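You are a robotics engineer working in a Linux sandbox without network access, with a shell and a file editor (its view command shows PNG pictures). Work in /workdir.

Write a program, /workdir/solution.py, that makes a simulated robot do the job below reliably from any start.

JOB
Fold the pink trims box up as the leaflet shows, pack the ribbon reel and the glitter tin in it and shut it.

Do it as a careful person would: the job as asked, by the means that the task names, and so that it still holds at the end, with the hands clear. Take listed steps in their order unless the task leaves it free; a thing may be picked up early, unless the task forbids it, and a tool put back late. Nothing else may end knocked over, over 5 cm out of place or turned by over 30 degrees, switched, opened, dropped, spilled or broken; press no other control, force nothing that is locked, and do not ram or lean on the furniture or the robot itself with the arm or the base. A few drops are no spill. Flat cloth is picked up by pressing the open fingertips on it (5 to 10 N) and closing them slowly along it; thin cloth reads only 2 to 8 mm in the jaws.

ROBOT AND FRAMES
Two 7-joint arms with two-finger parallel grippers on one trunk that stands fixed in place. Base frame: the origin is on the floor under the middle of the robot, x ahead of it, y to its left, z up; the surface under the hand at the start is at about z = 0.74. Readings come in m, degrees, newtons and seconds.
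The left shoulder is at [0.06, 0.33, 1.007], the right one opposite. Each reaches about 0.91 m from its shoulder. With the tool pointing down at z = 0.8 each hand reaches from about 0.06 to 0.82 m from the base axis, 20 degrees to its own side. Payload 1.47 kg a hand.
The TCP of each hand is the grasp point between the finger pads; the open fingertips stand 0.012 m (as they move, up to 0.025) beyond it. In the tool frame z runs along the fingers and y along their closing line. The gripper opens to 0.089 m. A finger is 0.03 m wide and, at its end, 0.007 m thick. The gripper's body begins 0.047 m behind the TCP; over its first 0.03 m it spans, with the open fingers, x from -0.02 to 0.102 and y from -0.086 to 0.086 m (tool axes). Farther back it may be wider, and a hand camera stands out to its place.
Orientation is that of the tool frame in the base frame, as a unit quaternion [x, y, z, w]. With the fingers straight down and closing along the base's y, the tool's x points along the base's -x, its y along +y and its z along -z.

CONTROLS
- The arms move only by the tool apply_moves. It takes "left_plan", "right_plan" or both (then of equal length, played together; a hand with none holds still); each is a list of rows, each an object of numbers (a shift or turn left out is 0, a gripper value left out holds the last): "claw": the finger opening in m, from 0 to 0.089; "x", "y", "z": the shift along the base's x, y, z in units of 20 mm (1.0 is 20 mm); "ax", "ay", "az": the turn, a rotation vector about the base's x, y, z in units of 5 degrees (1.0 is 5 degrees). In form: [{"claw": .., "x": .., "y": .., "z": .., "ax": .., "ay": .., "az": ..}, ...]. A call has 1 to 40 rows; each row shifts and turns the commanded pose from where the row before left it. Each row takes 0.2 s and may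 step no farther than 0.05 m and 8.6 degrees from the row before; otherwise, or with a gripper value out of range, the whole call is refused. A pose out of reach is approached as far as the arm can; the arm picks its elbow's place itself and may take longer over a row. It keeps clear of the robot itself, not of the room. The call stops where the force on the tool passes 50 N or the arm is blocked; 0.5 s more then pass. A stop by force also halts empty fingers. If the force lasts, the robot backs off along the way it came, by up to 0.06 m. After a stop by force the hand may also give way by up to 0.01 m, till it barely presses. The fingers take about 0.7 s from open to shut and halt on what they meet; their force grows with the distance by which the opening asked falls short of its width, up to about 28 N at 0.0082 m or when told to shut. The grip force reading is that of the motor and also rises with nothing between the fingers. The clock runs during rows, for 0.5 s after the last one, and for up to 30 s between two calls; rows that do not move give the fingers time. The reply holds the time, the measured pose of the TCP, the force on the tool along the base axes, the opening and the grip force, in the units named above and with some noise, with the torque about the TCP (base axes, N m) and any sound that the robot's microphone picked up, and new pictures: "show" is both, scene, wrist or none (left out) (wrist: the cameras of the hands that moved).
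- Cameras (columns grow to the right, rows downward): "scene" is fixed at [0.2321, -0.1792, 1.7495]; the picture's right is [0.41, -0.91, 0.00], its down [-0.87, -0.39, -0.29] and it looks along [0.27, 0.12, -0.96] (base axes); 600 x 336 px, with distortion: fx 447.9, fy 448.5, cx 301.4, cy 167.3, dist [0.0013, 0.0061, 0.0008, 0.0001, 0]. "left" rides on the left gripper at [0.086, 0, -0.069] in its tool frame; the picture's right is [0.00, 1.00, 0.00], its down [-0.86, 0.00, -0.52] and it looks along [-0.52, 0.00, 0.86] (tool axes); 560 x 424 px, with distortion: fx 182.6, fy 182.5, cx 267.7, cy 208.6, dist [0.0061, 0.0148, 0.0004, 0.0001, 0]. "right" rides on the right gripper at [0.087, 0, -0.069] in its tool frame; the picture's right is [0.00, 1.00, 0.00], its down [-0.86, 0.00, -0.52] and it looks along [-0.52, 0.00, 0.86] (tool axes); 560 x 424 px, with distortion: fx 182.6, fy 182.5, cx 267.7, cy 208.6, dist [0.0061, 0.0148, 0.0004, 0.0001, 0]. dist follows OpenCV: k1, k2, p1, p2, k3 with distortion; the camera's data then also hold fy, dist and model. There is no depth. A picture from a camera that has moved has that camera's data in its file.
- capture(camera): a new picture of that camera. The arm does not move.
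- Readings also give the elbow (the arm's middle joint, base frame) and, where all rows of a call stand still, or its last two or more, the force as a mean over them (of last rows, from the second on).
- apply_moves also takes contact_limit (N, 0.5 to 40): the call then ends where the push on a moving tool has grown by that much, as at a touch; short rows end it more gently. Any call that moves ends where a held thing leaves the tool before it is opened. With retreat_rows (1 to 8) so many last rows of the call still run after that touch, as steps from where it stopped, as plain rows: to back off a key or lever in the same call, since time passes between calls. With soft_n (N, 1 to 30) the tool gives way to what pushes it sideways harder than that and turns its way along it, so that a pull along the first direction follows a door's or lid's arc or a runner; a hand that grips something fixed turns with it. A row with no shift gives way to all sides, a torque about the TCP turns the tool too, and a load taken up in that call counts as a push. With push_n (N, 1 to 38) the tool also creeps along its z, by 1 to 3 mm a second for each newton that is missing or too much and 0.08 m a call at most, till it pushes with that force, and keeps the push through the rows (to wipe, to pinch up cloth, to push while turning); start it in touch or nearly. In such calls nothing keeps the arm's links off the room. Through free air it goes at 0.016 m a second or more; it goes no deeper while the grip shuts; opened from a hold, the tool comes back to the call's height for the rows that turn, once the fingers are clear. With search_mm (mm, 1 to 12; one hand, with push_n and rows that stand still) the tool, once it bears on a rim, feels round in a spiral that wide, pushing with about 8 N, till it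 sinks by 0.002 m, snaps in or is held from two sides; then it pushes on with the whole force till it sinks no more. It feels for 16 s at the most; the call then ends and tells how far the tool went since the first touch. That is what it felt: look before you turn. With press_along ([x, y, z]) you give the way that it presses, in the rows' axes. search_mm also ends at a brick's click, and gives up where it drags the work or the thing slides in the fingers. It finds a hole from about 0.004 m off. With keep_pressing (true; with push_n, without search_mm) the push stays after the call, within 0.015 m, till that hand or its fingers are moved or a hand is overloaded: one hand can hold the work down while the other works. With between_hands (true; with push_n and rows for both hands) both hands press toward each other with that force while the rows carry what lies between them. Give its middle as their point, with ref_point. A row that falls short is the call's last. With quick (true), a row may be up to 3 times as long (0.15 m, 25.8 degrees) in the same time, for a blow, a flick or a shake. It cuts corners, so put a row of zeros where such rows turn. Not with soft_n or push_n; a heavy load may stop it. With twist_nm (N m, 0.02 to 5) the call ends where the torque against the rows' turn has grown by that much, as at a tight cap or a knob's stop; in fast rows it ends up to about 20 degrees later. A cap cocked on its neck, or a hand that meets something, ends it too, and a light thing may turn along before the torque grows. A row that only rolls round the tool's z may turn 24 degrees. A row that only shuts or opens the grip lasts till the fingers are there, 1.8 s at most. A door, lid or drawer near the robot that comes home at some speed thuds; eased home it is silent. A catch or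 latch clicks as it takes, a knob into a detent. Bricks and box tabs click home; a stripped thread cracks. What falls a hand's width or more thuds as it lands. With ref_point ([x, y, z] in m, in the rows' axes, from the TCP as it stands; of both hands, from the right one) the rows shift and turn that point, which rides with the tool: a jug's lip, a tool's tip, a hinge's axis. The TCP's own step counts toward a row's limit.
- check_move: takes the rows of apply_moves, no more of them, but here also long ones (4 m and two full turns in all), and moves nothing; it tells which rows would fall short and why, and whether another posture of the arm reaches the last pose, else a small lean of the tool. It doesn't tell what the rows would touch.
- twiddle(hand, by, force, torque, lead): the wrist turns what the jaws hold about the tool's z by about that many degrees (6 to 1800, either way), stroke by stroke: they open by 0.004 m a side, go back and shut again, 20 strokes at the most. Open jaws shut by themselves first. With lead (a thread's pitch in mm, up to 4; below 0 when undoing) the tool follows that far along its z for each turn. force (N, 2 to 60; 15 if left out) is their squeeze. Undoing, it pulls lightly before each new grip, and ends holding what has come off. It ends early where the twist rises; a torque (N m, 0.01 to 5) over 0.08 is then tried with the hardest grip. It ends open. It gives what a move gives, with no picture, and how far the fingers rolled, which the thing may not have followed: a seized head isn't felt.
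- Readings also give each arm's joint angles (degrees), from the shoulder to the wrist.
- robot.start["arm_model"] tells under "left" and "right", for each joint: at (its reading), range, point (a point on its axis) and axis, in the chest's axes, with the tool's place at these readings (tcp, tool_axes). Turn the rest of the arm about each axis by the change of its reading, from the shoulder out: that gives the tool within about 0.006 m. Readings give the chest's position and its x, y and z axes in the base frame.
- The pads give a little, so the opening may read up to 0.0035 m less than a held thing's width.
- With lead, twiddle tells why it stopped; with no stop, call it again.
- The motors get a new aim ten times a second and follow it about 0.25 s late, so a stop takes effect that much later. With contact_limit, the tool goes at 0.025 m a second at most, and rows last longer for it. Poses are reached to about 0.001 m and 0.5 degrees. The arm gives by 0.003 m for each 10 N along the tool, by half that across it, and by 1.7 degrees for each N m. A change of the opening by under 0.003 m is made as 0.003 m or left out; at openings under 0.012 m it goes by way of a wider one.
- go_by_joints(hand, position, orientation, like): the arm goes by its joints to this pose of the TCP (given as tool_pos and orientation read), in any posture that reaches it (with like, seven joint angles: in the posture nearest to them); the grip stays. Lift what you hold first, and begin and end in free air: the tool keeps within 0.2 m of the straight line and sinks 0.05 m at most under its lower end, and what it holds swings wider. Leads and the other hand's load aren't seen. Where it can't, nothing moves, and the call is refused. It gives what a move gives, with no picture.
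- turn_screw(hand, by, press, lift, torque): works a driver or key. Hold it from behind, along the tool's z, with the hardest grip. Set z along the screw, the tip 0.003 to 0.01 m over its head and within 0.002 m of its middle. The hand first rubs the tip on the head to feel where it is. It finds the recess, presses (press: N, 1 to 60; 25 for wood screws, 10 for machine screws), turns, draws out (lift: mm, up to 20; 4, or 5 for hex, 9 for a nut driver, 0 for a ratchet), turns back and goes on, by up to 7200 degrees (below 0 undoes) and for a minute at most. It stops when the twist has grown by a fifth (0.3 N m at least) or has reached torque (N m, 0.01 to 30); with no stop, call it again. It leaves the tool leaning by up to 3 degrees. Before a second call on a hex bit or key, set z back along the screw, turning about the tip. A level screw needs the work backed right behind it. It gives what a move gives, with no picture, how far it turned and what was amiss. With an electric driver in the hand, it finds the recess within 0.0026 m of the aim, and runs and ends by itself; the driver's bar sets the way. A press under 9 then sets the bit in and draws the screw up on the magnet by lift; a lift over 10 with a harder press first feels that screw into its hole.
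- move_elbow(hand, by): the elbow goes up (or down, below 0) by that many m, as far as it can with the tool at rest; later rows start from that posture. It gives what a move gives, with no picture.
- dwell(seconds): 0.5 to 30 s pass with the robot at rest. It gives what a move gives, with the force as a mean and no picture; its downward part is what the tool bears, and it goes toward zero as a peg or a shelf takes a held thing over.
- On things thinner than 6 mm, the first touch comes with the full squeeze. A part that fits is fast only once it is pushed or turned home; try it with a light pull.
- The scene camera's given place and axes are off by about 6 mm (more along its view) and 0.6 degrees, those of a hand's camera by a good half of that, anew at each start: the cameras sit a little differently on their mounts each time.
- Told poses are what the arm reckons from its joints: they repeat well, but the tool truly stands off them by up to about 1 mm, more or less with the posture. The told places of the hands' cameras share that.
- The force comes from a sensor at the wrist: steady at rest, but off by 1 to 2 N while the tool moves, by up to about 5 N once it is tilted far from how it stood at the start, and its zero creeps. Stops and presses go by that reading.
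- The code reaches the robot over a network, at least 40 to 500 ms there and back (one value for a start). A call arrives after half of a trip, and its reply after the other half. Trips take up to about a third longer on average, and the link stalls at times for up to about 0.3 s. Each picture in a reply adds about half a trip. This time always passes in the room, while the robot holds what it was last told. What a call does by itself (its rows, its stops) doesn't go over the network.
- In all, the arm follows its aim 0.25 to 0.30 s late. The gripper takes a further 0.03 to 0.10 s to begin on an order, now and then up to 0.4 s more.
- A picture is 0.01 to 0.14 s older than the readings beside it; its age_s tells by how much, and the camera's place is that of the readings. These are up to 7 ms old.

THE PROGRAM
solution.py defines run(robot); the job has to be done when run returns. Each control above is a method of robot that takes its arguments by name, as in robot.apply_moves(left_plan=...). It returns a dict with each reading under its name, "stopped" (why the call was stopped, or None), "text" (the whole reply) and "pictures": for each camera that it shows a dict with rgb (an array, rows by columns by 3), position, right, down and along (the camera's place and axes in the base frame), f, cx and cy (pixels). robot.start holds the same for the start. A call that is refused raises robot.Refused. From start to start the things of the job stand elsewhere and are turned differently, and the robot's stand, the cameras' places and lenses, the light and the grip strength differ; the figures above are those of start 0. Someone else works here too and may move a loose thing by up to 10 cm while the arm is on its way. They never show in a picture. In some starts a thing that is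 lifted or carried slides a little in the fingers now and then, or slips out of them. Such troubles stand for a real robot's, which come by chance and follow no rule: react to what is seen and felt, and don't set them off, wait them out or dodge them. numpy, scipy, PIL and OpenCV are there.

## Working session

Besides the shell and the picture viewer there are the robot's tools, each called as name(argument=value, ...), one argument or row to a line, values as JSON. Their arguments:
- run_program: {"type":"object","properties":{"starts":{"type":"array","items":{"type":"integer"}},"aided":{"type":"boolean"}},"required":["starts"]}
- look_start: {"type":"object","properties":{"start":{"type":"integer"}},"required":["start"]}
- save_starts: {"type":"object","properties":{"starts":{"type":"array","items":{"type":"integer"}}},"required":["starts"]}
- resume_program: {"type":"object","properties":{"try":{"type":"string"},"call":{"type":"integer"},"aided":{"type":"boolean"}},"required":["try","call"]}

Start 0 reads:
time: 0.0
left_tool_pos: [0.4467, 0.1226, 1.0475]
left_orientation: [0.0, 1.0, 0.0, 0.0]
left_wrist_force: [0.0, 0.0, 0.0]
left_wrist_torque: [0.0, 0.0, 0.0]
left_width: 0.0889
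left_finger_force: 0.1
left_joint angles: [40.9, -8.0, -11.8, 112.3, -1.7, 75.7, -150.4]
left_elbow: [0.0739, 0.3319, 1.304]
right_tool_pos: [0.5566, -0.3613, 0.989]
right_orientation: [0.001, 1.0, 0.0, 0.001]
right_wrist_force: [0.0, 0.0, 0.0]
right_wrist_torque: [0.0, 0.0, 0.0]
right_width: 0.0889
right_finger_force: 0.1
right_joint angles: [102.8, -38.7, -87.0, 105.5, -39.4, 79.7, -155.0]
right_elbow: [0.1511, -0.4951, 1.2371]
chest position: [-0.0001, -0.0, 1.0071]
chest axes: [[1.0, 0.0, 0.0], [0.0, 1.0, 0.0], [0.0, 0.0, 1.0]]
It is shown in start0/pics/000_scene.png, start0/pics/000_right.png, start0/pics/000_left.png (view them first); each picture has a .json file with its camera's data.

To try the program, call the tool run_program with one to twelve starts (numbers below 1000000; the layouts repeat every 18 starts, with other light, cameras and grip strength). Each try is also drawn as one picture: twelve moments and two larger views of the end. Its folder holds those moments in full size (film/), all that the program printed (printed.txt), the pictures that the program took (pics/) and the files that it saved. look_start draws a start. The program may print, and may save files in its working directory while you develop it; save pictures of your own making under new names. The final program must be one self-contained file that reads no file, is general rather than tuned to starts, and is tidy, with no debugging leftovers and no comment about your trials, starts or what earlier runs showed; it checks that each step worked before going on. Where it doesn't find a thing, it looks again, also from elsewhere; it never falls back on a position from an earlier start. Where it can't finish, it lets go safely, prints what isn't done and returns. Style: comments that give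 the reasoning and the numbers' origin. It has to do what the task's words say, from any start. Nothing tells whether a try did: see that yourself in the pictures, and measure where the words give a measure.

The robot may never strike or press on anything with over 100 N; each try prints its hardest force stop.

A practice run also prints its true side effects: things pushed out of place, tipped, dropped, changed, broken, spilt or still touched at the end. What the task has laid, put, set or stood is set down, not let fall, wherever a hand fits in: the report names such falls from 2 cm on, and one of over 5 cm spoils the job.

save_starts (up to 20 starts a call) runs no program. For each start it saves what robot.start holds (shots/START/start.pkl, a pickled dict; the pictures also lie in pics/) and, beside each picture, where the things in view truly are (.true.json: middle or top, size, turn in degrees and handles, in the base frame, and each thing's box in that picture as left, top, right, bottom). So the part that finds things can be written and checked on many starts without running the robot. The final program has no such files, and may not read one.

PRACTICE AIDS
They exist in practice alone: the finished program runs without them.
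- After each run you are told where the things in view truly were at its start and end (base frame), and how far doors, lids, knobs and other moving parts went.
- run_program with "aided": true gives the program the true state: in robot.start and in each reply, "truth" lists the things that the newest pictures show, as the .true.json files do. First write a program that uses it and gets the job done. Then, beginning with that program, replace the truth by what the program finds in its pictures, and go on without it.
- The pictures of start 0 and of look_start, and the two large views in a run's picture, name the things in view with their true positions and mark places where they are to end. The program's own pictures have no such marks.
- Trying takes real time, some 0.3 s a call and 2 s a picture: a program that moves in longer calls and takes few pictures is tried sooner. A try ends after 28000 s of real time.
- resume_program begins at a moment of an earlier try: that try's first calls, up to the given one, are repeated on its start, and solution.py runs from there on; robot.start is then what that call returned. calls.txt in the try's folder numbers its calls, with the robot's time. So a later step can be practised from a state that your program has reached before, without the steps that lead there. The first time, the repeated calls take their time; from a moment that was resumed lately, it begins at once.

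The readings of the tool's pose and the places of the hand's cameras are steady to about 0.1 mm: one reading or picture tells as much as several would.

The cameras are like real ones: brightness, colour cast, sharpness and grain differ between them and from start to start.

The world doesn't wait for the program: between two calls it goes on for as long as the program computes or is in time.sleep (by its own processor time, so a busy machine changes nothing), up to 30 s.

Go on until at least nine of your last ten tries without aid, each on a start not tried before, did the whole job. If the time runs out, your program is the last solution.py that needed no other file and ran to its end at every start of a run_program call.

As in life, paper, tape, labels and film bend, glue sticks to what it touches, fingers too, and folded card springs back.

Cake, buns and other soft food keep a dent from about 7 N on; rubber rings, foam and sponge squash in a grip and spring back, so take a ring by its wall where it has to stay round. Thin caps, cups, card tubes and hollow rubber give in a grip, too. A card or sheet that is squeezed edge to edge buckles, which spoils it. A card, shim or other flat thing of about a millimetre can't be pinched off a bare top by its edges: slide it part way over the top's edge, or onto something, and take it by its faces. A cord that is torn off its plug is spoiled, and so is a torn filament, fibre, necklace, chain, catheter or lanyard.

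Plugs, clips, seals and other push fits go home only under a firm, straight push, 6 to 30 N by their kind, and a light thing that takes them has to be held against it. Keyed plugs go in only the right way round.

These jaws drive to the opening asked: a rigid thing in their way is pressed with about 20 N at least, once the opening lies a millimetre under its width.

```bash
cd /workdir; ls -laR . | head -50; nproc; free -g; python3 --version
```

```text
.:
total 16
drwxr-xr-x  4 agent agent 4096 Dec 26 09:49 .
drwxr-xr-x 22 root  root  4096 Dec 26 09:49 ..
drwxr-xr-x  2 agent agent 4096 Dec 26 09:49 pics
drwxr-xr-x  3 agent agent 4096 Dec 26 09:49 start0

./pics:
total 8
drwxr-xr-x 2 agent agent 4096 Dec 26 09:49 .
drwxr-xr-x 4 agent agent 4096 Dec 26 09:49 ..

./start0:
total 12
drwxr-xr-x 3 agent agent 4096 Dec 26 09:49 .
drwxr-xr-x 4 agent agent 4096 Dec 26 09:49 ..
drwxr-xr-x 2 agent agent 4096 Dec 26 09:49 pics

./start0/pics:
total 984
drwxr-xr-x 2 agent agent   4096 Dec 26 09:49 .
drwxr-xr-x 3 agent agent   4096 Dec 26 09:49 ..
-rw-r--r-- 1 agent agent    274 Jan  1  1970 000_left.json
-rw-r--r-- 1 agent agent 346985 Jan  1  1970 000_left.png
-rw-r--r-- 1 agent agent    275 Jan  1  1970 000_right.json
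-rw-r--r-- 1 agent agent 315929 Jan  1  1970 000_right.png
-rw-r--r-- 1 agent agent    275 Jan  1  1970 000_scene.json
-rw-r--r-- 1 agent agent 318236 Jan  1  1970 000_scene.png
2
               total        used        free      shared  buff/cache   available
Mem:               3           0           3           0           0           3
Swap:              0           0           0
Python 3.13.15
```

View /workdir/start0/pics/000_scene.png

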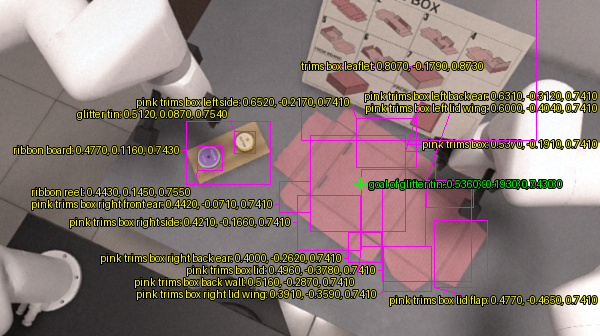

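View /workdir/start0/pics/000_right.png

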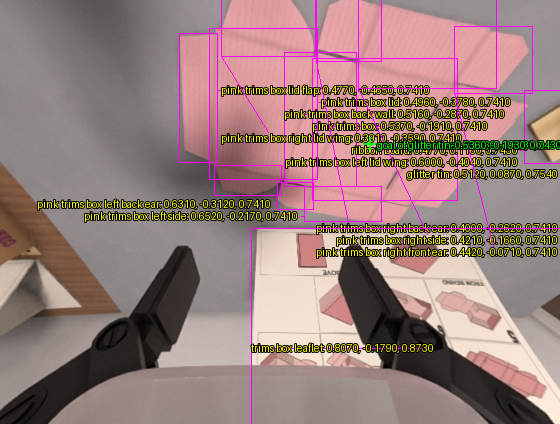

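View /workdir/start0/pics/000_left.png

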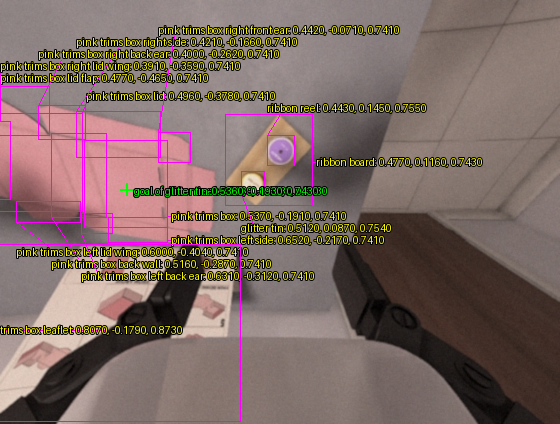

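save_starts(
  starts=[0,1,2,3,4,5,6,7,8,9,10,11,12,13,14,15,16,17],
)

```text
shots/0: start.pkl, pics/000_scene.true.json, pics/000_right.true.json, pics/000_left.true.json
shots/1: start.pkl, pics/000_scene.true.json, pics/000_right.true.json, pics/000_left.true.json
shots/2: start.pkl, pics/000_scene.true.json, pics/000_right.true.json, pics/000_left.true.json
shots/3: start.pkl, pics/000_scene.true.json, pics/000_right.true.json, pics/000_left.true.json
shots/4: start.pkl, pics/000_scene.true.json, pics/000_right.true.json, pics/000_left.true.json
shots/5: start.pkl, pics/000_scene.true.json, pics/000_right.true.json, pics/000_left.true.json
shots/6: start.pkl, pics/000_scene.true.json, pics/000_right.true.json, pics/000_left.true.json
shots/7: start.pkl, pics/000_scene.true.json, pics/000_right.true.json, pics/000_left.true.json
shots/8: start.pkl, pics/000_scene.true.json, pics/000_right.true.json, pics/000_left.true.json
shots/9: start.pkl, pics/000_scene.true.json, pics/000_right.true.json, pics/000_left.true.json
shots/10: start.pkl, pics/000_scene.true.json, pics/000_right.true.json, pics/000_left.true.json
shots/11: start.pkl, pics/000_scene.true.json, pics/000_right.true.json, pics/000_left.true.json
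shots/12: start.pkl, pics/000_scene.true.json, pics/000_right.true.json, pics/000_left.true.json
shots/13: start.pkl, pics/000_scene.true.json, pics/000_right.true.json, pics/000_left.true.json
shots/14: start.pkl, pics/000_scene.true.json, pics/000_right.true.json, pics/000_left.true.json
shots/15: start.pkl, pics/000_scene.true.json, pics/000_right.true.json, pics/000_left.true.json
shots/16: start.pkl, pics/000_scene.true.json, pics/000_right.true.json, pics/000_left.true.json
shots/17: start.pkl, pics/000_scene.true.json, pics/000_right.true.json, pics/000_left.true.json
```

```bash
cd /workdir; cat start0/pics/*.json; ls -R shots | head -30; pip list 2>/dev/null
```

```text
{"position": [0.3601, 0.1221, 1.1174], "right": [0.0013, 1.0, -0.0003], "down": [0.8565, -0.0011, 0.5162], "along": [0.5162, -0.0009, -0.8565], "f": 182.6, "cx": 267.7, "cy": 208.6, "fy": 182.5, "dist": [0.0061, 0.0148, 0.0004, 0.0001, 0], "model": "radial", "age_s": 0.103}{"position": [0.4698, -0.3612, 1.0581], "right": [0.0029, 1.0, -0.0002], "down": [0.8554, -0.0024, 0.5179], "along": [0.5179, -0.0018, -0.8554], "f": 182.6, "cx": 267.7, "cy": 208.6, "fy": 182.5, "dist": [0.0061, 0.0148, 0.0004, 0.0001, 0], "model": "radial", "age_s": 0.076}{"position": [0.2321, -0.1792, 1.7495], "right": [0.409, -0.9125, 0.0], "down": [-0.8721, -0.3909, -0.2944], "along": [0.2686, 0.1204, -0.9557], "f": 447.9, "cx": 301.4, "cy": 167.3, "fy": 448.5, "dist": [0.0013, 0.0061, 0.0008, 0.0001, 0], "model": "radial", "age_s": 0.102}shots:
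0
1
10
11
12
13
14
15
16
17
2
3
4
5
6
7
8
9

shots/0:
pics
start.pkl

shots/0/pics:
000_left.json
000_left.png
000_left.true.json
000_right.json
000_right.png
```

```bash
cd /workdir; python3 -c "
import json
for s in (0,):
    d=json.load(open(f'shots/{s}/pics/000_scene.true.json'))
    for t in (d if isinstance(d,list) else d.items()): print(t)
import pickle
p=pickle.load(open('shots/0/start.pkl','rb'))
for k,v in p.items():
    if k!='pictures': print(k,v)
print({k:(list(v.keys())) for k,v in p['pictures'].items()})
"; python3 -c "import numpy,scipy,cv2,PIL;print(numpy.__version__,scipy.__version__,cv2.__version__,PIL.__version__)"; python3 -c "import matplotlib; print(matplotlib.__version__)"; python3 -c "import mujoco"
```

```text
('time_s', 0.0)
('things', [{'name': 'pink trims box', 'centre': [0.537, -0.191, 0.741], 'size': [0.183, 0.143, 0.003], 'yaw': 168.0, 'tilt': 0, 'foot_top_z': [0.74, 0.743], 'box': [310, 135, 405, 231]}, {'name': 'ribbon reel', 'centre': [0.443, 0.145, 0.755], 'size': [0.052, 0.052, 0.018], 'yaw': -130.0, 'tilt': 0, 'foot_top_z': [0.746, 0.764], 'box': [197, 146, 222, 170]}, {'name': 'pink trims box inside', 'top': [0.536, -0.193, 0.743], 'size': [0.156, 0.106], 'yaw': 168.0}, {'name': 'glitter tin', 'centre': [0.512, 0.087, 0.754], 'size': [0.048, 0.048, 0.017], 'yaw': -130.0, 'tilt': 0, 'foot_top_z': [0.746, 0.763], 'box': [234, 131, 255, 153]}, {'name': 'pink trims box left lid wing', 'centre': [0.6, -0.404, 0.741], 'handles': [[0.613, -0.42, 0.741]], 'moves': 'turns', 'axis': [-0.21, -0.98, 0.0], 'pivot': [0.581, -0.397, 0.741], 'now': 0.0, 'shut_open': [90.0, 0.0], 'box': [426, 180, 473, 207]}, {'name': 'pink trims box lid', 'centre': [0.496, -0.378, 0.741], 'moves': 'turns', 'axis': [-0.98, 0.21, 0.0], 'pivot': [0.51, -0.313, 0.741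], 'now': 0.0, 'shut_open': [90.0, 0.0], 'box': [382, 183, 471, 281]}, {'name': 'pink trims box back wall', 'centre': [0.516, -0.287, 0.741], 'moves': 'turns', 'axis': [-0.98, 0.21, 0.0], 'pivot': [0.521, -0.261, 0.741], 'now': -0.0, 'shut_open': [90.0, 0.0], 'box': [361, 169, 425, 246]}, {'name': 'pink trims box left back ear', 'centre': [0.631, -0.312, 0.741], 'handles': [[0.616, -0.332, 0.741]], 'moves': 'turns', 'axis': [-0.98, 0.21, 0.0], 'pivot': [0.638, -0.283, 0.741], 'now': 0.0, 'shut_open': [90.0, 0.0], 'box': [405, 151, 435, 181]}, {'name': 'pink trims box lid flap', 'centre': [0.477, -0.465, 0.741], 'handles': [[0.474, -0.479, 0.741]], 'moves': 'turns', 'axis': [-0.98, 0.21, 0.0], 'pivot': [0.482, -0.443, 0.741], 'now': 0.0, 'shut_open': [90.0, 0.0], 'box': [434, 220, 487, 287]}, {'name': 'pink trims box right lid wing', 'centre': [0.391, -0.359, 0.741], 'handles': [[0.371, -0.367, 0.741]], 'moves': 'turns', 'axis': [0.21, 0.98, 0.0], 'pivot': [0.411, -0.36, 0.741], 'now': 0.0, 'shut_open': [90.0, 0.0], 'box': [383, 246, 431, 291]}, {'name': 'pink trims box left side', 'centre': [0.652, -0.217, 0.741], 'moves': 'turns', 'axis': [-0.21, -0.98, 0.0], 'pivot': [0.626, -0.211, 0.741], 'now': -0.0, 'shut_open': [90.0, 0.0], 'box': [356, 118, 416, 167]}, {'name': 'ribbon board', 'centre': [0.477, 0.116, 0.743], 'size': [0.09, 0.18, 0.006], 'yaw': -130.0, 'tilt': 0, 'foot_top_z': [0.74, 0.746], 'box': [186, 121, 270, 184]}, {'name': 'pink trims box right back ear', 'centre': [0.4, -0.262, 0.741], 'handles': [[0.4, -0.285, 0.741]], 'moves': 'turns', 'axis': [-0.98, 0.21, 0.0], 'pivot': [0.406, -0.233, 0.741], 'now': 0.0, 'shut_open': [90.0, 0.0], 'box': [348, 232, 381, 262]}, {'name': 'pink trims box right side', 'centre': [0.421, -0.166, 0.741], 'moves': 'turns', 'axis':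 [0.21, 0.98, 0.0], 'pivot': [0.447, -0.172, 0.741], 'now': -0.0, 'shut_open': [90.0, 0.0], 'box': [297, 195, 360, 250]}, {'name': 'trims box leaflet', 'centre': [0.807, -0.179, 0.873], 'size': [0.42, 0.193, 0.265], 'yaw': -92.0, 'tilt': 0, 'foot_top_z': [0.74, 1.005], 'box': [301, -3, 536, 140]}, {'name': 'pink trims box right front ear', 'centre': [0.442, -0.071, 0.741], 'handles': [[0.451, -0.05, 0.741]], 'moves': 'turns', 'axis': [0.98, -0.21, 0.0], 'pivot': [0.435, -0.1, 0.741], 'now': -0.0, 'shut_open': [90.0, 0.0], 'box': [279, 181, 310, 212]}])
stopped None
text time: 0.0
left_tool_pos: [0.4467, 0.1226, 1.0475]
left_orientation: [0.0, 1.0, 0.0, 0.0]
left_wrist_force: [0.0, 0.0, 0.0]
left_wrist_torque: [0.0, 0.0, 0.0]
left_width: 0.0889
left_finger_force: 0.1
left_joint angles: [40.9, -8.0, -11.8, 112.3, -1.7, 75.7, -150.4]
left_elbow: [0.0739, 0.3319, 1.304]
right_tool_pos: [0.5566, -0.3613, 0.989]
right_orientation: [0.001, 1.0, 0.0, 0.001]
right_wrist_force: [0.0, 0.0, 0.0]
right_wrist_torque: [0.0, 0.0, 0.0]
right_width: 0.0889
right_finger_force: 0.1
right_joint angles: [102.8, -38.7, -87.0, 105.5, -39.4, 79.7, -155.0]
right_elbow: [0.1511, -0.4951, 1.2371]
chest position: [-0.0001, -0.0, 1.0071]
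chest axes: [[1.0, 0.0, 0.0], [0.0, 1.0, 0.0], [0.0, 0.0, 1.0]]
time 0.0
left_tool_pos [0.4467, 0.1226, 1.0475]
left_orientation [0.0, 1.0, 0.0, 0.0]
left_wrist_force [0.0, 0.0, 0.0]
left_wrist_torque [0.0, 0.0, 0.0]
left_width 0.0889
left_finger_force 0.1
left_joint angles [40.9, -8.0, -11.8, 112.3, -1.7, 75.7, -150.4]
left_elbow [0.0739, 0.3319, 1.304]
right_tool_pos [0.5566, -0.3613, 0.989]
right_orientation [0.001, 1.0, 0.0, 0.001]
right_wrist_force [0.0, 0.0, 0.0]
right_wrist_torque [0.0, 0.0, 0.0]
right_width 0.0889
right_finger_force 0.1
right_joint angles [102.8, -38.7, -87.0, 105.5, -39.4, 79.7, -155.0]
right_elbow [0.1511, -0.4951, 1.2371]
chest position [-0.0001, -0.0, 1.0071]
chest axes [[1.0, 0.0, 0.0], [0.0, 1.0, 0.0], [0.0, 0.0, 1.0]]
arm_model {'left': {'at': [40.88, -8.05, -11.8, 112.25, -1.66, 75.66, -150.42], 'range': [[-175.0, 175.0], [-116.0, 118.0], [-175.0, 175.0], [-3.0, 181.0], [-175.0, 175.0], [-95.0, 178.0], [-175.0, 175.0]], 'point': [[0.06, 0.33, 0.0], [0.06, 0.33, 0.0], [0.029, 0.3568, 0.2901], [0.0745, 0.3317, 0.2973], [0.3808, 0.1602, 0.2874], [0.3808, 0.1602, 0.2874], [0.4468, 0.1226, 0.1903]], 'axis': [[0.0, 0.0, -1.0], [0.6544, 0.7561, 0.0], [0.1059, -0.0916, -0.9901], [0.4875, 0.8726, -0.0286], [-0.8422, 0.4787, 0.2481], [0.494, 0.8695, -0.0006], [0.0007, 0.0003, 1.0]], 'slides': [False, False, False, False, False, False, False], 'tcp': [0.4467, 0.1226, 0.0405], 'tool_axes': [[-1.0, 0.0004, 0.0007], [0.0004, 1.0, -0.0003], [-0.0007, -0.0003, -1.0]]}, 'right': {'at': [102.8, -38.68, -87.04, 105.5, -39.4, 79.71, -154.98], 'range': [[-175.0, 175.0], [-116.0, 118.0], [-175.0, 175.0], [-3.0, 181.0], [-175.0, 175.0], [-95.0, 178.0], [-175.0, 175.0]], 'point': [[0.06, -0.33, 0.0], [0.06, -0.33, 0.0], [0.1006, -0.5086, 0.2287], [0.1512, -0.4949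, 0.2304], [0.4873, -0.3932, 0.2286], [0.4873, -0.3932, 0.2286], [0.5564, -0.3612, 0.1317]], 'axis': [[0.0, 0.0, 1.0], [-0.9751, -0.2216, 0.0], [0.1385, -0.6094, 0.7807], [-0.2232, 0.7488, 0.6241], [0.8928, 0.4141, -0.1775], [-0.4209, 0.9071, -0.0007], [0.0013, -0.0002, -1.0]], 'slides': [False, False, False, False, False, False, False], 'tcp': [0.5566, -0.3612, -0.0181], 'tool_axes': [[-1.0, 0.0023, -0.0013], [0.0023, 1.0, -0.0002], [0.0013, -0.0002, -1.0]]}}
{'scene': ['position', 'right', 'down', 'along', 'f', 'cx', 'cy', 'fy', 'dist', 'model', 'age_s', 'rgb'], 'right': ['position', 'right', 'down', 'along', 'f', 'cx', 'cy', 'fy', 'dist', 'model', 'age_s', 'rgb'], 'left': ['position', 'right', 'down', 'along', 'f', 'cx', 'cy', 'fy', 'dist', 'model', 'age_s', 'rgb']}
2.3.5 1.16.1 4.12.0 12.3.0Traceback (most recent call last):
  File "<string>", line 1, in <module>
    import matplotlib; print(matplotlib.__version__)
    ^^^^^^^^^^^^^^^^^
ModuleNotFoundError: No module named 'matplotlib'
```

```bash
cd /workdir; mkdir -p tmp; python3 -c "
from PIL import Image
for k in range(2):
    W=Image.new('RGB',(1800,336*3))
    for i in range(9):
        W.paste(Image.open(f'shots/{k*9+i}/pics/000_scene.png'),((i%3)*600,(i//3)*336))
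    W.save(f'tmp/scenes{k}.png')
"
```

```text
(no output)
```

View /workdir/tmp/scenes0.png

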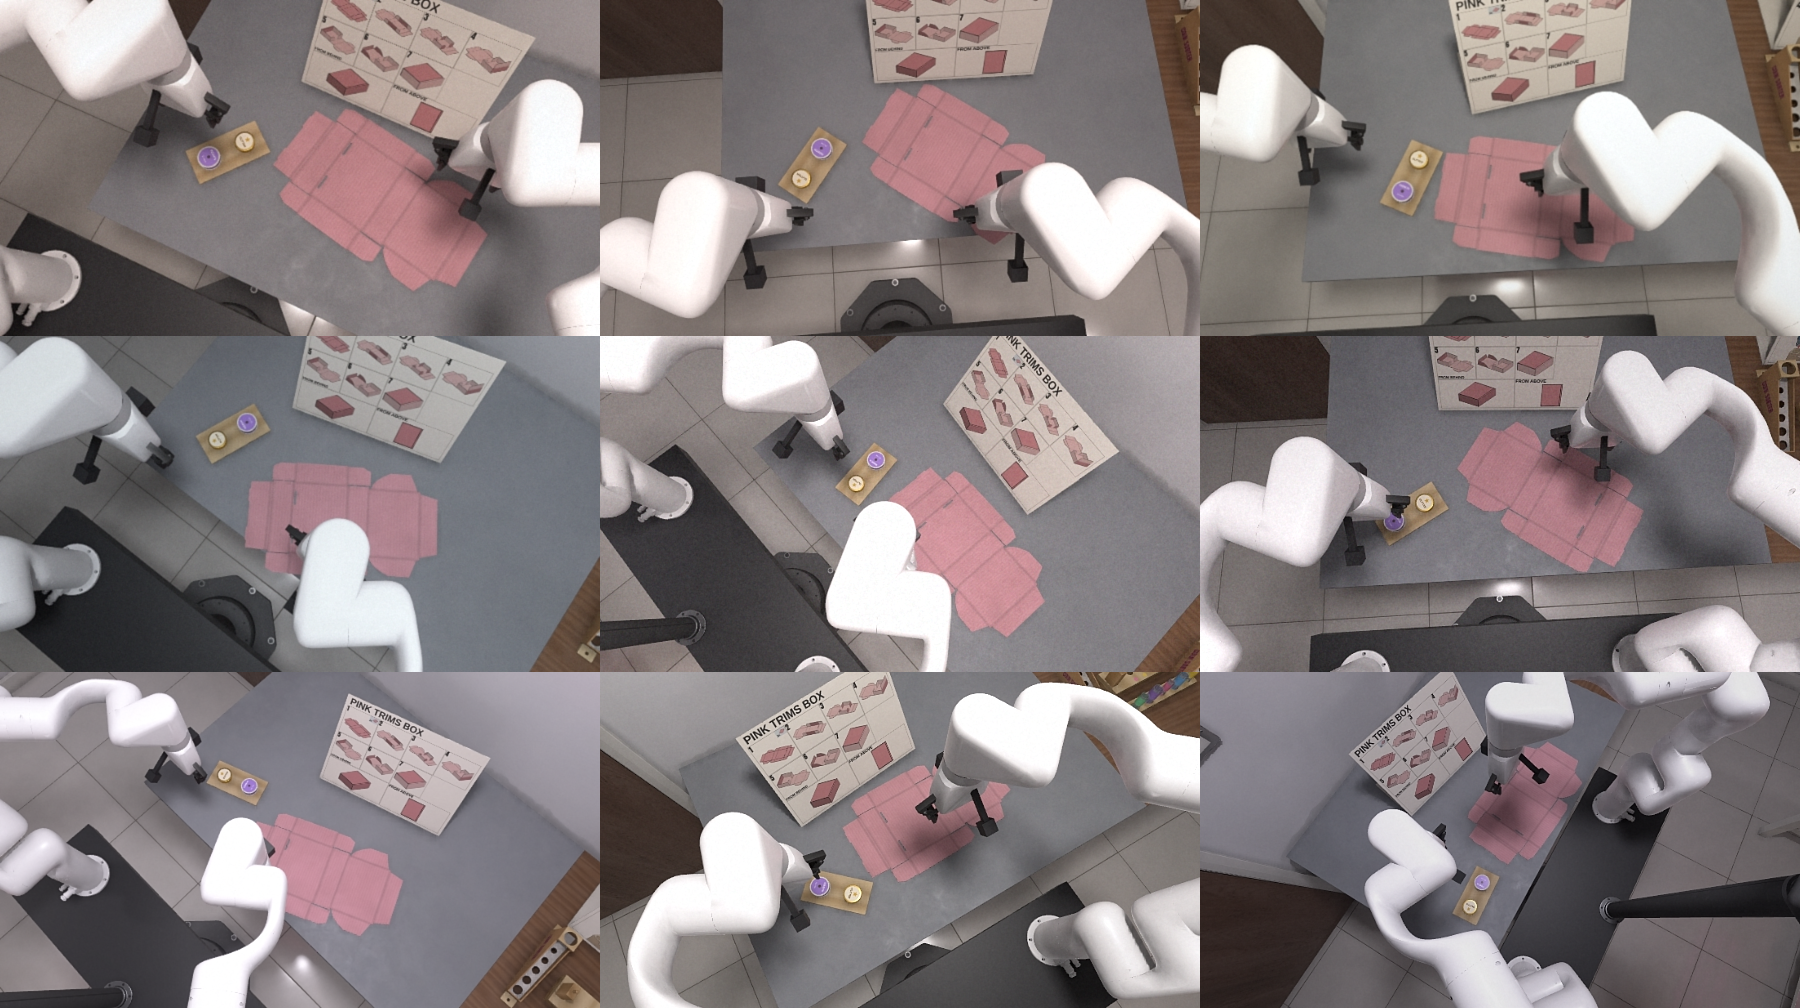

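View /workdir/tmp/scenes1.png

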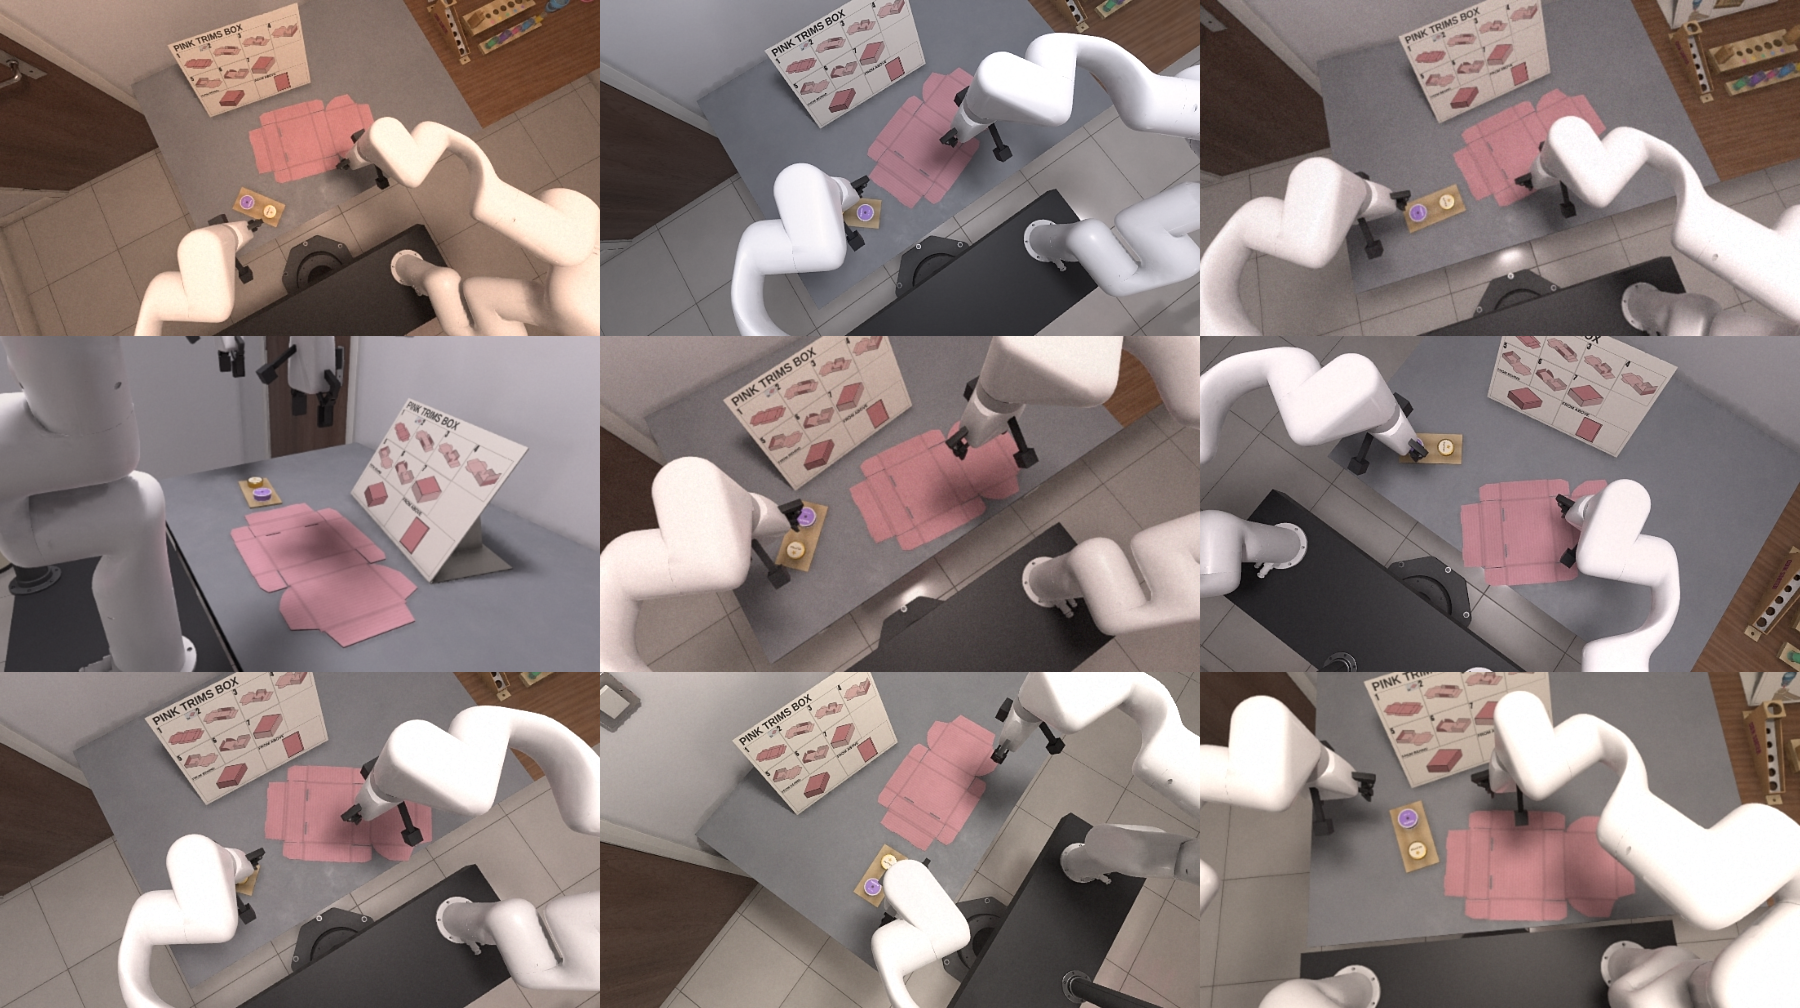

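```bash
cd /workdir; python3 -c "
import json,pickle
names=set()
for s in range(18):
    T={}
    for c in ('scene','left','right'):
        d=json.load(open(f'shots/{s}/pics/000_{c}.true.json'))
        for t in d['things']: T[t['name']]=t
    names|=set(T)
    p=pickle.load(open(f'shots/{s}/start.pkl','rb'))
    def g(n): 
        t=T.get(n)
        return (t['centre'],t['yaw'],t['size']) if t else None
    print(s,'box',g('pink trims box'),'leaf',g('trims box leaflet'))
    print('   reel',g('ribbon reel'),'tin',g('glitter tin'),'board',g('ribbon board')[:2])
    print('   L',p['left_tool_pos'],'R',p['right_tool_pos'],p['chest position'], p['left_orientation'],p['right_orientation'])
print(names)
"
```

```text
0 box ([0.537, -0.191, 0.741], 168.0, [0.183, 0.143, 0.003]) leaf ([0.807, -0.179, 0.873], -92.0, [0.42, 0.193, 0.265])
   reel ([0.443, 0.145, 0.755], -130.0, [0.052, 0.052, 0.018]) tin ([0.512, 0.087, 0.754], -130.0, [0.048, 0.048, 0.017]) board ([0.477, 0.116, 0.743], -130.0)
   L [0.4467, 0.1226, 1.0475] R [0.5566, -0.3613, 0.989] [-0.0001, -0.0, 1.0071] [0.0, 1.0, 0.0, 0.0] [0.001, 1.0, 0.0, 0.001]
1 box ([0.593, -0.159, 0.741], 144.0, [0.183, 0.143, 0.003]) leaf None
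   reel ([0.617, 0.14, 0.755], 53.0, [0.052, 0.052, 0.018]) tin ([0.545, 0.194, 0.754], 53.0, [0.048, 0.048, 0.017]) board ([0.581, 0.167, 0.743], 53.0)
   L [0.4279, 0.1767, 1.0447] R [0.4096, -0.2159, 1.043] [0.0, -0.0001, 1.0069] [-0.001, 1.0, 0.0, 0.0] [0.0, 1.0, -0.001, 0.0]
2 box ([0.459, -0.156, 0.741], 169.0, [0.183, 0.143, 0.003]) leaf None
   reel ([0.476, 0.114, 0.755], -115.0, [0.052, 0.052, 0.018]) tin ([0.557, 0.076, 0.754], -115.0, [0.048, 0.048, 0.017]) board ([0.517, 0.095, 0.743], -115.0)
   L [0.5211, 0.1988, 0.989] R [0.3959, -0.2379, 1.058] [0.0001, -0.0001, 1.0069] [0.0, 1.0, 0.0, 0.0] [-0.002, 1.0, 0.0, 0.0]
3 box ([0.529, -0.085, 0.741], -147.0, [0.183, 0.143, 0.003]) leaf None
   reel ([0.619, 0.218, 0.755], 68.0, [0.052, 0.052, 0.018]) tin ([0.535, 0.252, 0.754], 68.0, [0.048, 0.048, 0.017]) board ([0.577, 0.235, 0.743], 68.0)
   L [0.4035, 0.2267, 1.0782] R [0.4363, -0.1539, 1.0221] [0.0, -0.0001, 1.0069] [-0.002, 1.0, 0.0, -0.001] [0.0, 1.0, 0.0, 0.0]
4 box ([0.578, -0.284, 0.741], 177.0, [0.183, 0.143, 0.003]) leaf None
   reel ([0.566, 0.013, 0.755], 99.0, [0.052, 0.052, 0.018]) tin ([0.477, -0.001, 0.754], 99.0, [0.048, 0.048, 0.017]) board ([0.521, 0.006, 0.743], 99.0)
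   L [0.4613, 0.0372, 1.017] R [0.3814, -0.2625, 1.0829] [-0.0, 0.0001, 1.007] [-0.001, 1.0, 0.0, 0.0] [0.0, 1.0, 0.0, 0.001]
5 box ([0.46, -0.197, 0.741], -34.0, [0.183, 0.143, 0.003]) leaf None
   reel ([0.433, 0.257, 0.755], -150.0, [0.052, 0.052, 0.018]) tin ([0.478, 0.179, 0.754], -150.0, [0.048, 0.048, 0.017]) board ([0.456, 0.218, 0.743], -150.0)
   L [0.4037, 0.2276, 1.0294] R [0.5353, -0.2048, 0.9767] [0.0001, 0.0, 1.007] [-0.002, 1.0, 0.0, 0.001] [0.0, 1.0, 0.0, 0.0]
6 box ([0.525, -0.113, 0.741], -157.0, [0.183, 0.143, 0.003]) leaf None
   reel ([0.597, 0.185, 0.755], 18.0, [0.052, 0.052, 0.018]) tin ([0.569, 0.271, 0.754], 18.0, [0.048, 0.048, 0.017]) board ([0.583, 0.228, 0.743], 18.0)
   L [0.4699, 0.2546, 0.9824] R [0.3769, -0.1059, 1.0818] [0.0002, 0.0001, 1.0069] [-0.001, 1.0, 0.001, 0.001] [0.0, 1.0, 0.0, 0.0]
7 box ([0.526, -0.184, 0.741], -178.0, [0.183, 0.143, 0.003]) leaf None
   reel ([0.478, 0.13, 0.755], 138.0, [0.052, 0.052, 0.018]) tin ([0.418, 0.063, 0.754], 138.0, [0.048, 0.048, 0.017]) board ([0.448, 0.096, 0.743], 138.0)
   L [0.4384, 0.1486, 1.0151] R [0.4158, -0.2033, 1.0497] [0.0, 0.0, 1.0069] [-0.001, 1.0, 0.0, 0.0] [0.001, 1.0, 0.0, 0.0]
8 box ([0.345, -0.152, 0.741], 174.0, [0.183, 0.143, 0.003]) leaf None
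   reel ([0.325, 0.138, 0.755], 4.0, [0.052, 0.052, 0.018]) tin ([0.319, 0.228, 0.754], 4.0, [0.048, 0.048, 0.017]) board ([0.322, 0.183, 0.743], 4.0)
   L [0.4266, 0.1791, 1.0554] R [0.3771, -0.1058, 1.078] [-0.0, -0.0, 1.0069] [0.0, 1.0, 0.0, -0.001] [0.0, 1.0, 0.0, 0.0]
9 box ([0.664, -0.196, 0.741], 168.0, [0.183, 0.143, 0.003]) leaf None
   reel ([0.541, 0.086, 0.755], 130.0, [0.052, 0.052, 0.018]) tin ([0.472, 0.028, 0.754], 130.0, [0.048, 0.048, 0.017]) board ([0.507, 0.057, 0.743], 130.0)
   L [0.4519, 0.0997, 1.0477] R [0.487, -0.3036, 0.982] [0.0, 0.0, 1.007] [-0.001, 1.0, 0.0, 0.0] [-0.001, 1.0, 0.0, 0.001]
10 box ([0.507, -0.191, 0.741], -161.0, [0.183, 0.143, 0.003]) leaf None
   reel ([0.436, 0.077, 0.755], -39.0, [0.052, 0.052, 0.018]) tin ([0.493, 0.147, 0.754], -39.0, [0.048, 0.048, 0.017]) board ([0.465, 0.112, 0.743], -39.0)
   L [0.4529, 0.0947, 1.0485] R [0.4324, -0.2443, 1.0413] [-0.0, 0.0, 1.007] [0.0, 1.0, 0.0, 0.0] [0.0, 1.0, 0.0, 0.0]
11 box ([0.605, -0.119, 0.741], -169.0, [0.183, 0.143, 0.003]) leaf None
   reel ([0.497, 0.221, 0.755], -174.0, [0.052, 0.052, 0.018]) tin ([0.506, 0.131, 0.754], -174.0, [0.048, 0.048, 0.017]) board ([0.501, 0.176, 0.743], -174.0)
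   L [0.4728, 0.2489, 1.0203] R [0.4414, -0.1396, 0.9867] [0.0001, -0.0, 1.0069] [0.0, 1.0, 0.001, 0.001] [0.0, 1.0, 0.0, 0.0]
12 box ([0.426, -0.142, 0.741], 175.0, [0.183, 0.143, 0.003]) leaf ([0.712, -0.208, 0.873], -104.0, [0.42, 0.193, 0.265])
   reel ([0.437, 0.113, 0.755], -11.0, [0.052, 0.052, 0.018]) tin ([0.454, 0.202, 0.754], -11.0, [0.048, 0.048, 0.017]) board ([0.445, 0.158, 0.743], -11.0)
   L [0.4117, 0.2116, 1.0791] R [0.4374, -0.1515, 1.038] [0.0, -0.0001, 1.0069] [0.0, 1.0, 0.0, 0.001] [0.0, 1.0, 0.0, 0.0]
13 box ([0.448, -0.21, 0.741], 174.0, [0.183, 0.143, 0.003]) leaf None
   reel ([0.542, 0.099, 0.755], 43.0, [0.052, 0.052, 0.018]) tin ([0.48, 0.165, 0.754], 43.0, [0.048, 0.048, 0.017]) board ([0.511, 0.132, 0.743], 43.0)
   L [0.437, 0.1546, 1.0495] R [0.3779, -0.2676, 1.0839] [-0.0001, -0.0, 1.0069] [-0.002, 1.0, 0.001, 0.0] [0.0, 1.0, 0.0, 0.002]
14 box ([0.48, -0.197, 0.741], -141.0, [0.183, 0.143, 0.003]) leaf None
   reel ([0.492, 0.206, 0.755], -147.0, [0.052, 0.052, 0.018]) tin ([0.541, 0.131, 0.754], -147.0, [0.048, 0.048, 0.017]) board ([0.517, 0.168, 0.743], -147.0)
   L [0.4437, 0.1321, 1.0344] R [0.5344, -0.2896, 0.9784] [-0.0001, 0.0, 1.007] [-0.001, 1.0, -0.001, 0.0] [0.0, 1.0, 0.0, 0.001]
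15 box ([0.506, -0.178, 0.741], 147.0, [0.183, 0.143, 0.003]) leaf None
   reel ([0.537, 0.198, 0.755], 134.0, [0.052, 0.052, 0.018]) tin ([0.473, 0.135, 0.754], 134.0, [0.048, 0.048, 0.017]) board ([0.505, 0.167, 0.743], 134.0)
   L [0.4479, 0.1184, 0.9875] R [0.4137, -0.2071, 1.0497] [-0.0, -0.0002, 1.0072] [0.0, 1.0, 0.0, 0.001] [0.001, 1.0, -0.001, -0.001]
16 box ([0.576, -0.258, 0.741], -178.0, [0.183, 0.143, 0.003]) leaf None
   reel ([0.553, 0.108, 0.755], -177.0, [0.052, 0.052, 0.018]) tin ([0.558, 0.018, 0.754], -177.0, [0.048, 0.048, 0.017]) board ([0.556, 0.063, 0.743], -177.0)
   L [0.4546, 0.0866, 1.016] R [0.4563, -0.366, 1.025] [-0.0002, 0.0, 1.007] [0.0, 1.0, 0.0, 0.0] [0.0, 1.0, 0.0, 0.0]
17 box ([0.339, -0.089, 0.741], 174.0, [0.183, 0.143, 0.003]) leaf ([0.72, -0.001, 0.873], -75.0, [0.42, 0.193, 0.265])
   reel ([0.481, 0.186, 0.755], 104.0, [0.052, 0.052, 0.018]) tin ([0.393, 0.165, 0.754], 104.0, [0.048, 0.048, 0.017]) board ([0.437, 0.175, 0.743], 104.0)
   L [0.4589, 0.2549, 1.0058] R [0.4542, -0.0897, 0.9791] [0.0001, -0.0, 1.007] [0.001, 1.0, 0.0, 0.0] [0.0, 1.0, 0.0, 0.0]
{'pink trims box inside', 'pink trims box right front ear', 'trims box leaflet', 'pink trims box right back ear', 'pink trims box', 'glitter tin', 'pink trims box lid', 'pink trims box left side', 'pink trims box wall top', 'ribbon reel', 'pink trims box left front ear', 'pink trims box front wall', 'pink trims box lid flap', 'pink trims box right side', 'pink trims box inner wall', 'pink trims box left back ear', 'pink trims box right lid wing', 'pink trims box back wall', 'ribbon board', 'pink trims box left lid wing'}
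```

```bash
cd /workdir; python3 -c "
from PIL import Image
for k in range(2):
  for c in ('left','right'):
    W=Image.new('RGB',(560*3,424*3))
    for i in range(9):
        W.paste(Image.open(f'shots/{k*9+i}/pics/000_{c}.png'),((i%3)*560,(i//3)*424))
    W.save(f'tmp/{c}{k}.png')
"
```

```text
(no output)
```

View /workdir/tmp/right0.png

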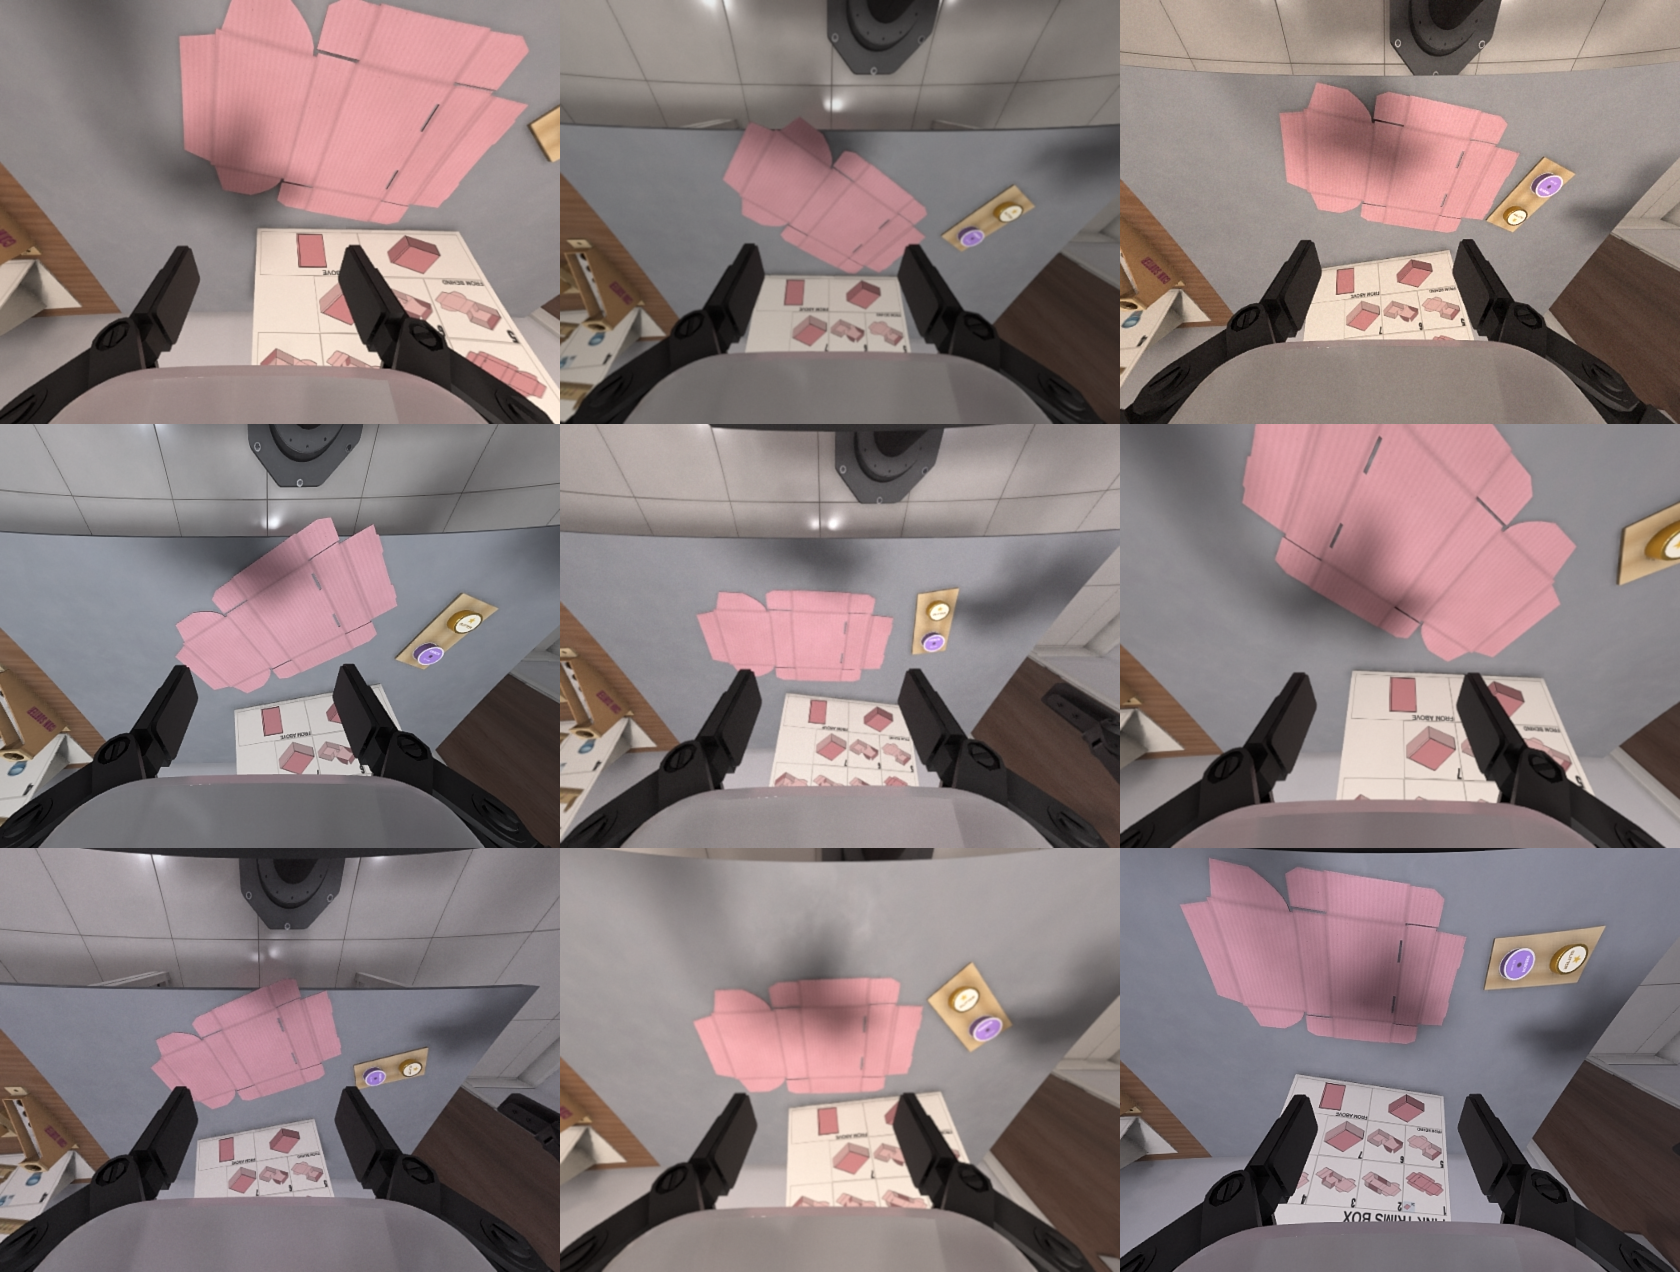

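```bash
cd /workdir; python3 -c "
import json,pickle,numpy as np
from collections import defaultdict
R=defaultdict(lambda:defaultdict(list))
for s in range(18):
    T={}
    for c in ('scene','left','right'):
        d=json.load(open(f'shots/{s}/pics/000_{c}.true.json'))
        for t in d['things']: T[t['name']]=t
    b=T['pink trims box']; c=np.array(b['centre'])
    d=np.array(T['pink trims box lid flap']['centre'])-c
    a=np.arctan2(d[1],d[0])-np.pi/2
    M=np.array([[np.cos(a),np.sin(a),0],[-np.sin(a),np.cos(a),0],[0,0,1]])
    print(s,round(np.degrees(a)%360,1),b['yaw'])
    for n,t in T.items():
        if n.startswith('pink'):
            for k in ('centre','pivot','top'):
                if k in t: R[n][k].append(M@(np.array(t[k])-c)*1000)
            if 'handles' in t: R[n]['h'].append(M@(np.array(t['handles'][0])-c)*1000)
            if 'axis' in t: R[n]['axis'].append(M@(np.array(t['axis'])))
            if 'shut_open' in t: R[n]['so'].append(t['shut_open'])
for n in R: print(n,{k:np.round(np.mean(v,0),1).tolist() for k,v in R[n].items()},len(R[n]['centre']))
"
cat > /workdir/lib0.py <<'EOF'
import numpy as np
from scipy.spatial.transform import Rotation as Rot
def pose(r,h): return np.array(r[h+'_tool_pos']),Rot.from_quat(r[h+'_orientation'])
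def rows(p0,R0,p1,R1,n=None,claw=None):
    d=p1-p0; rv=(R1*R0.inv()).as_rotvec(degrees=True)
    if n is None: n=int(max(1,np.ceil(np.linalg.norm(d)/0.04),np.ceil(np.linalg.norm(rv)/8)))
    out=[]
    for i in range(n):
        r=dict(zip(('x','y','z','ax','ay','az'),map(float,np.r_[d/n/0.02,rv/n/5])))
        if claw is not None: r['claw']=claw
        out.append(r)
    return out
EOF
cat > /workdir/solution.py <<'EOF'
import numpy as np
from scipy.spatial.transform import Rotation as Rot
def pose(r,h): return np.array(r[h+'_tool_pos']),Rot.from_quat(r[h+'_orientation'])
def rows(p0,R0,p1,R1,n=None,claw=None):
    d=p1-p0; rv=(R1*R0.inv()).as_rotvec(degrees=True)
    if n is None: n=int(max(1,np.ceil(np.linalg.norm(d)/0.04),np.ceil(np.linalg.norm(rv)/8)))
    out=[]
    for i in range(n):
        r=dict(zip(('x','y','z','ax','ay','az'),map(float,np.r_[d/n/0.02,rv/n/5])))
        if claw is not None: r['claw']=claw
        out.append(r)
    return out
D=Rot.from_quat([0,1,0,0])
def run(robot):
    r=robot.start
    def go(h,p,R,claw=None,show='wrist'):
        nonlocal r
        r=robot.apply_moves(**{h+'_plan':rows(*pose(r,h),np.array(p),R,claw=claw)},show=show)
        print(r['text'])
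    T=Rot.from_euler('y',-25,degrees=True)*D
    go('right',[0.66,-0.18,0.95],T)
    go('right',[0.70,-0.07,0.97],T)
    go('right',[0.70,-0.18,0.97],T)
    go('right',[0.70,-0.29,0.97],T)
    go('right',[0.67,-0.29,0.89],T)
    go('right',[0.67,-0.18,0.89],T)
    go('right',[0.67,-0.07,0.89],T)
    T=Rot.from_euler('y',20,degrees=True)*D
    go('right',[0.5,-0.28,0.95],T)
    go('right',[0.5,-0.12,0.85],T)
    go('right',[0.47,-0.26,0.85],T)
    go('right',[0.45,-0.40,0.85],T,show='both')
EOF
```

```text
0 167.6 168.0
1 144.0 144.0Traceback (most recent call last):
  File "<string>", line 11, in <module>
    d=np.array(T['pink trims box lid flap']['centre'])-c
               ~^^^^^^^^^^^^^^^^^^^^^^^^^^^
KeyError: 'pink trims box lid flap'
```

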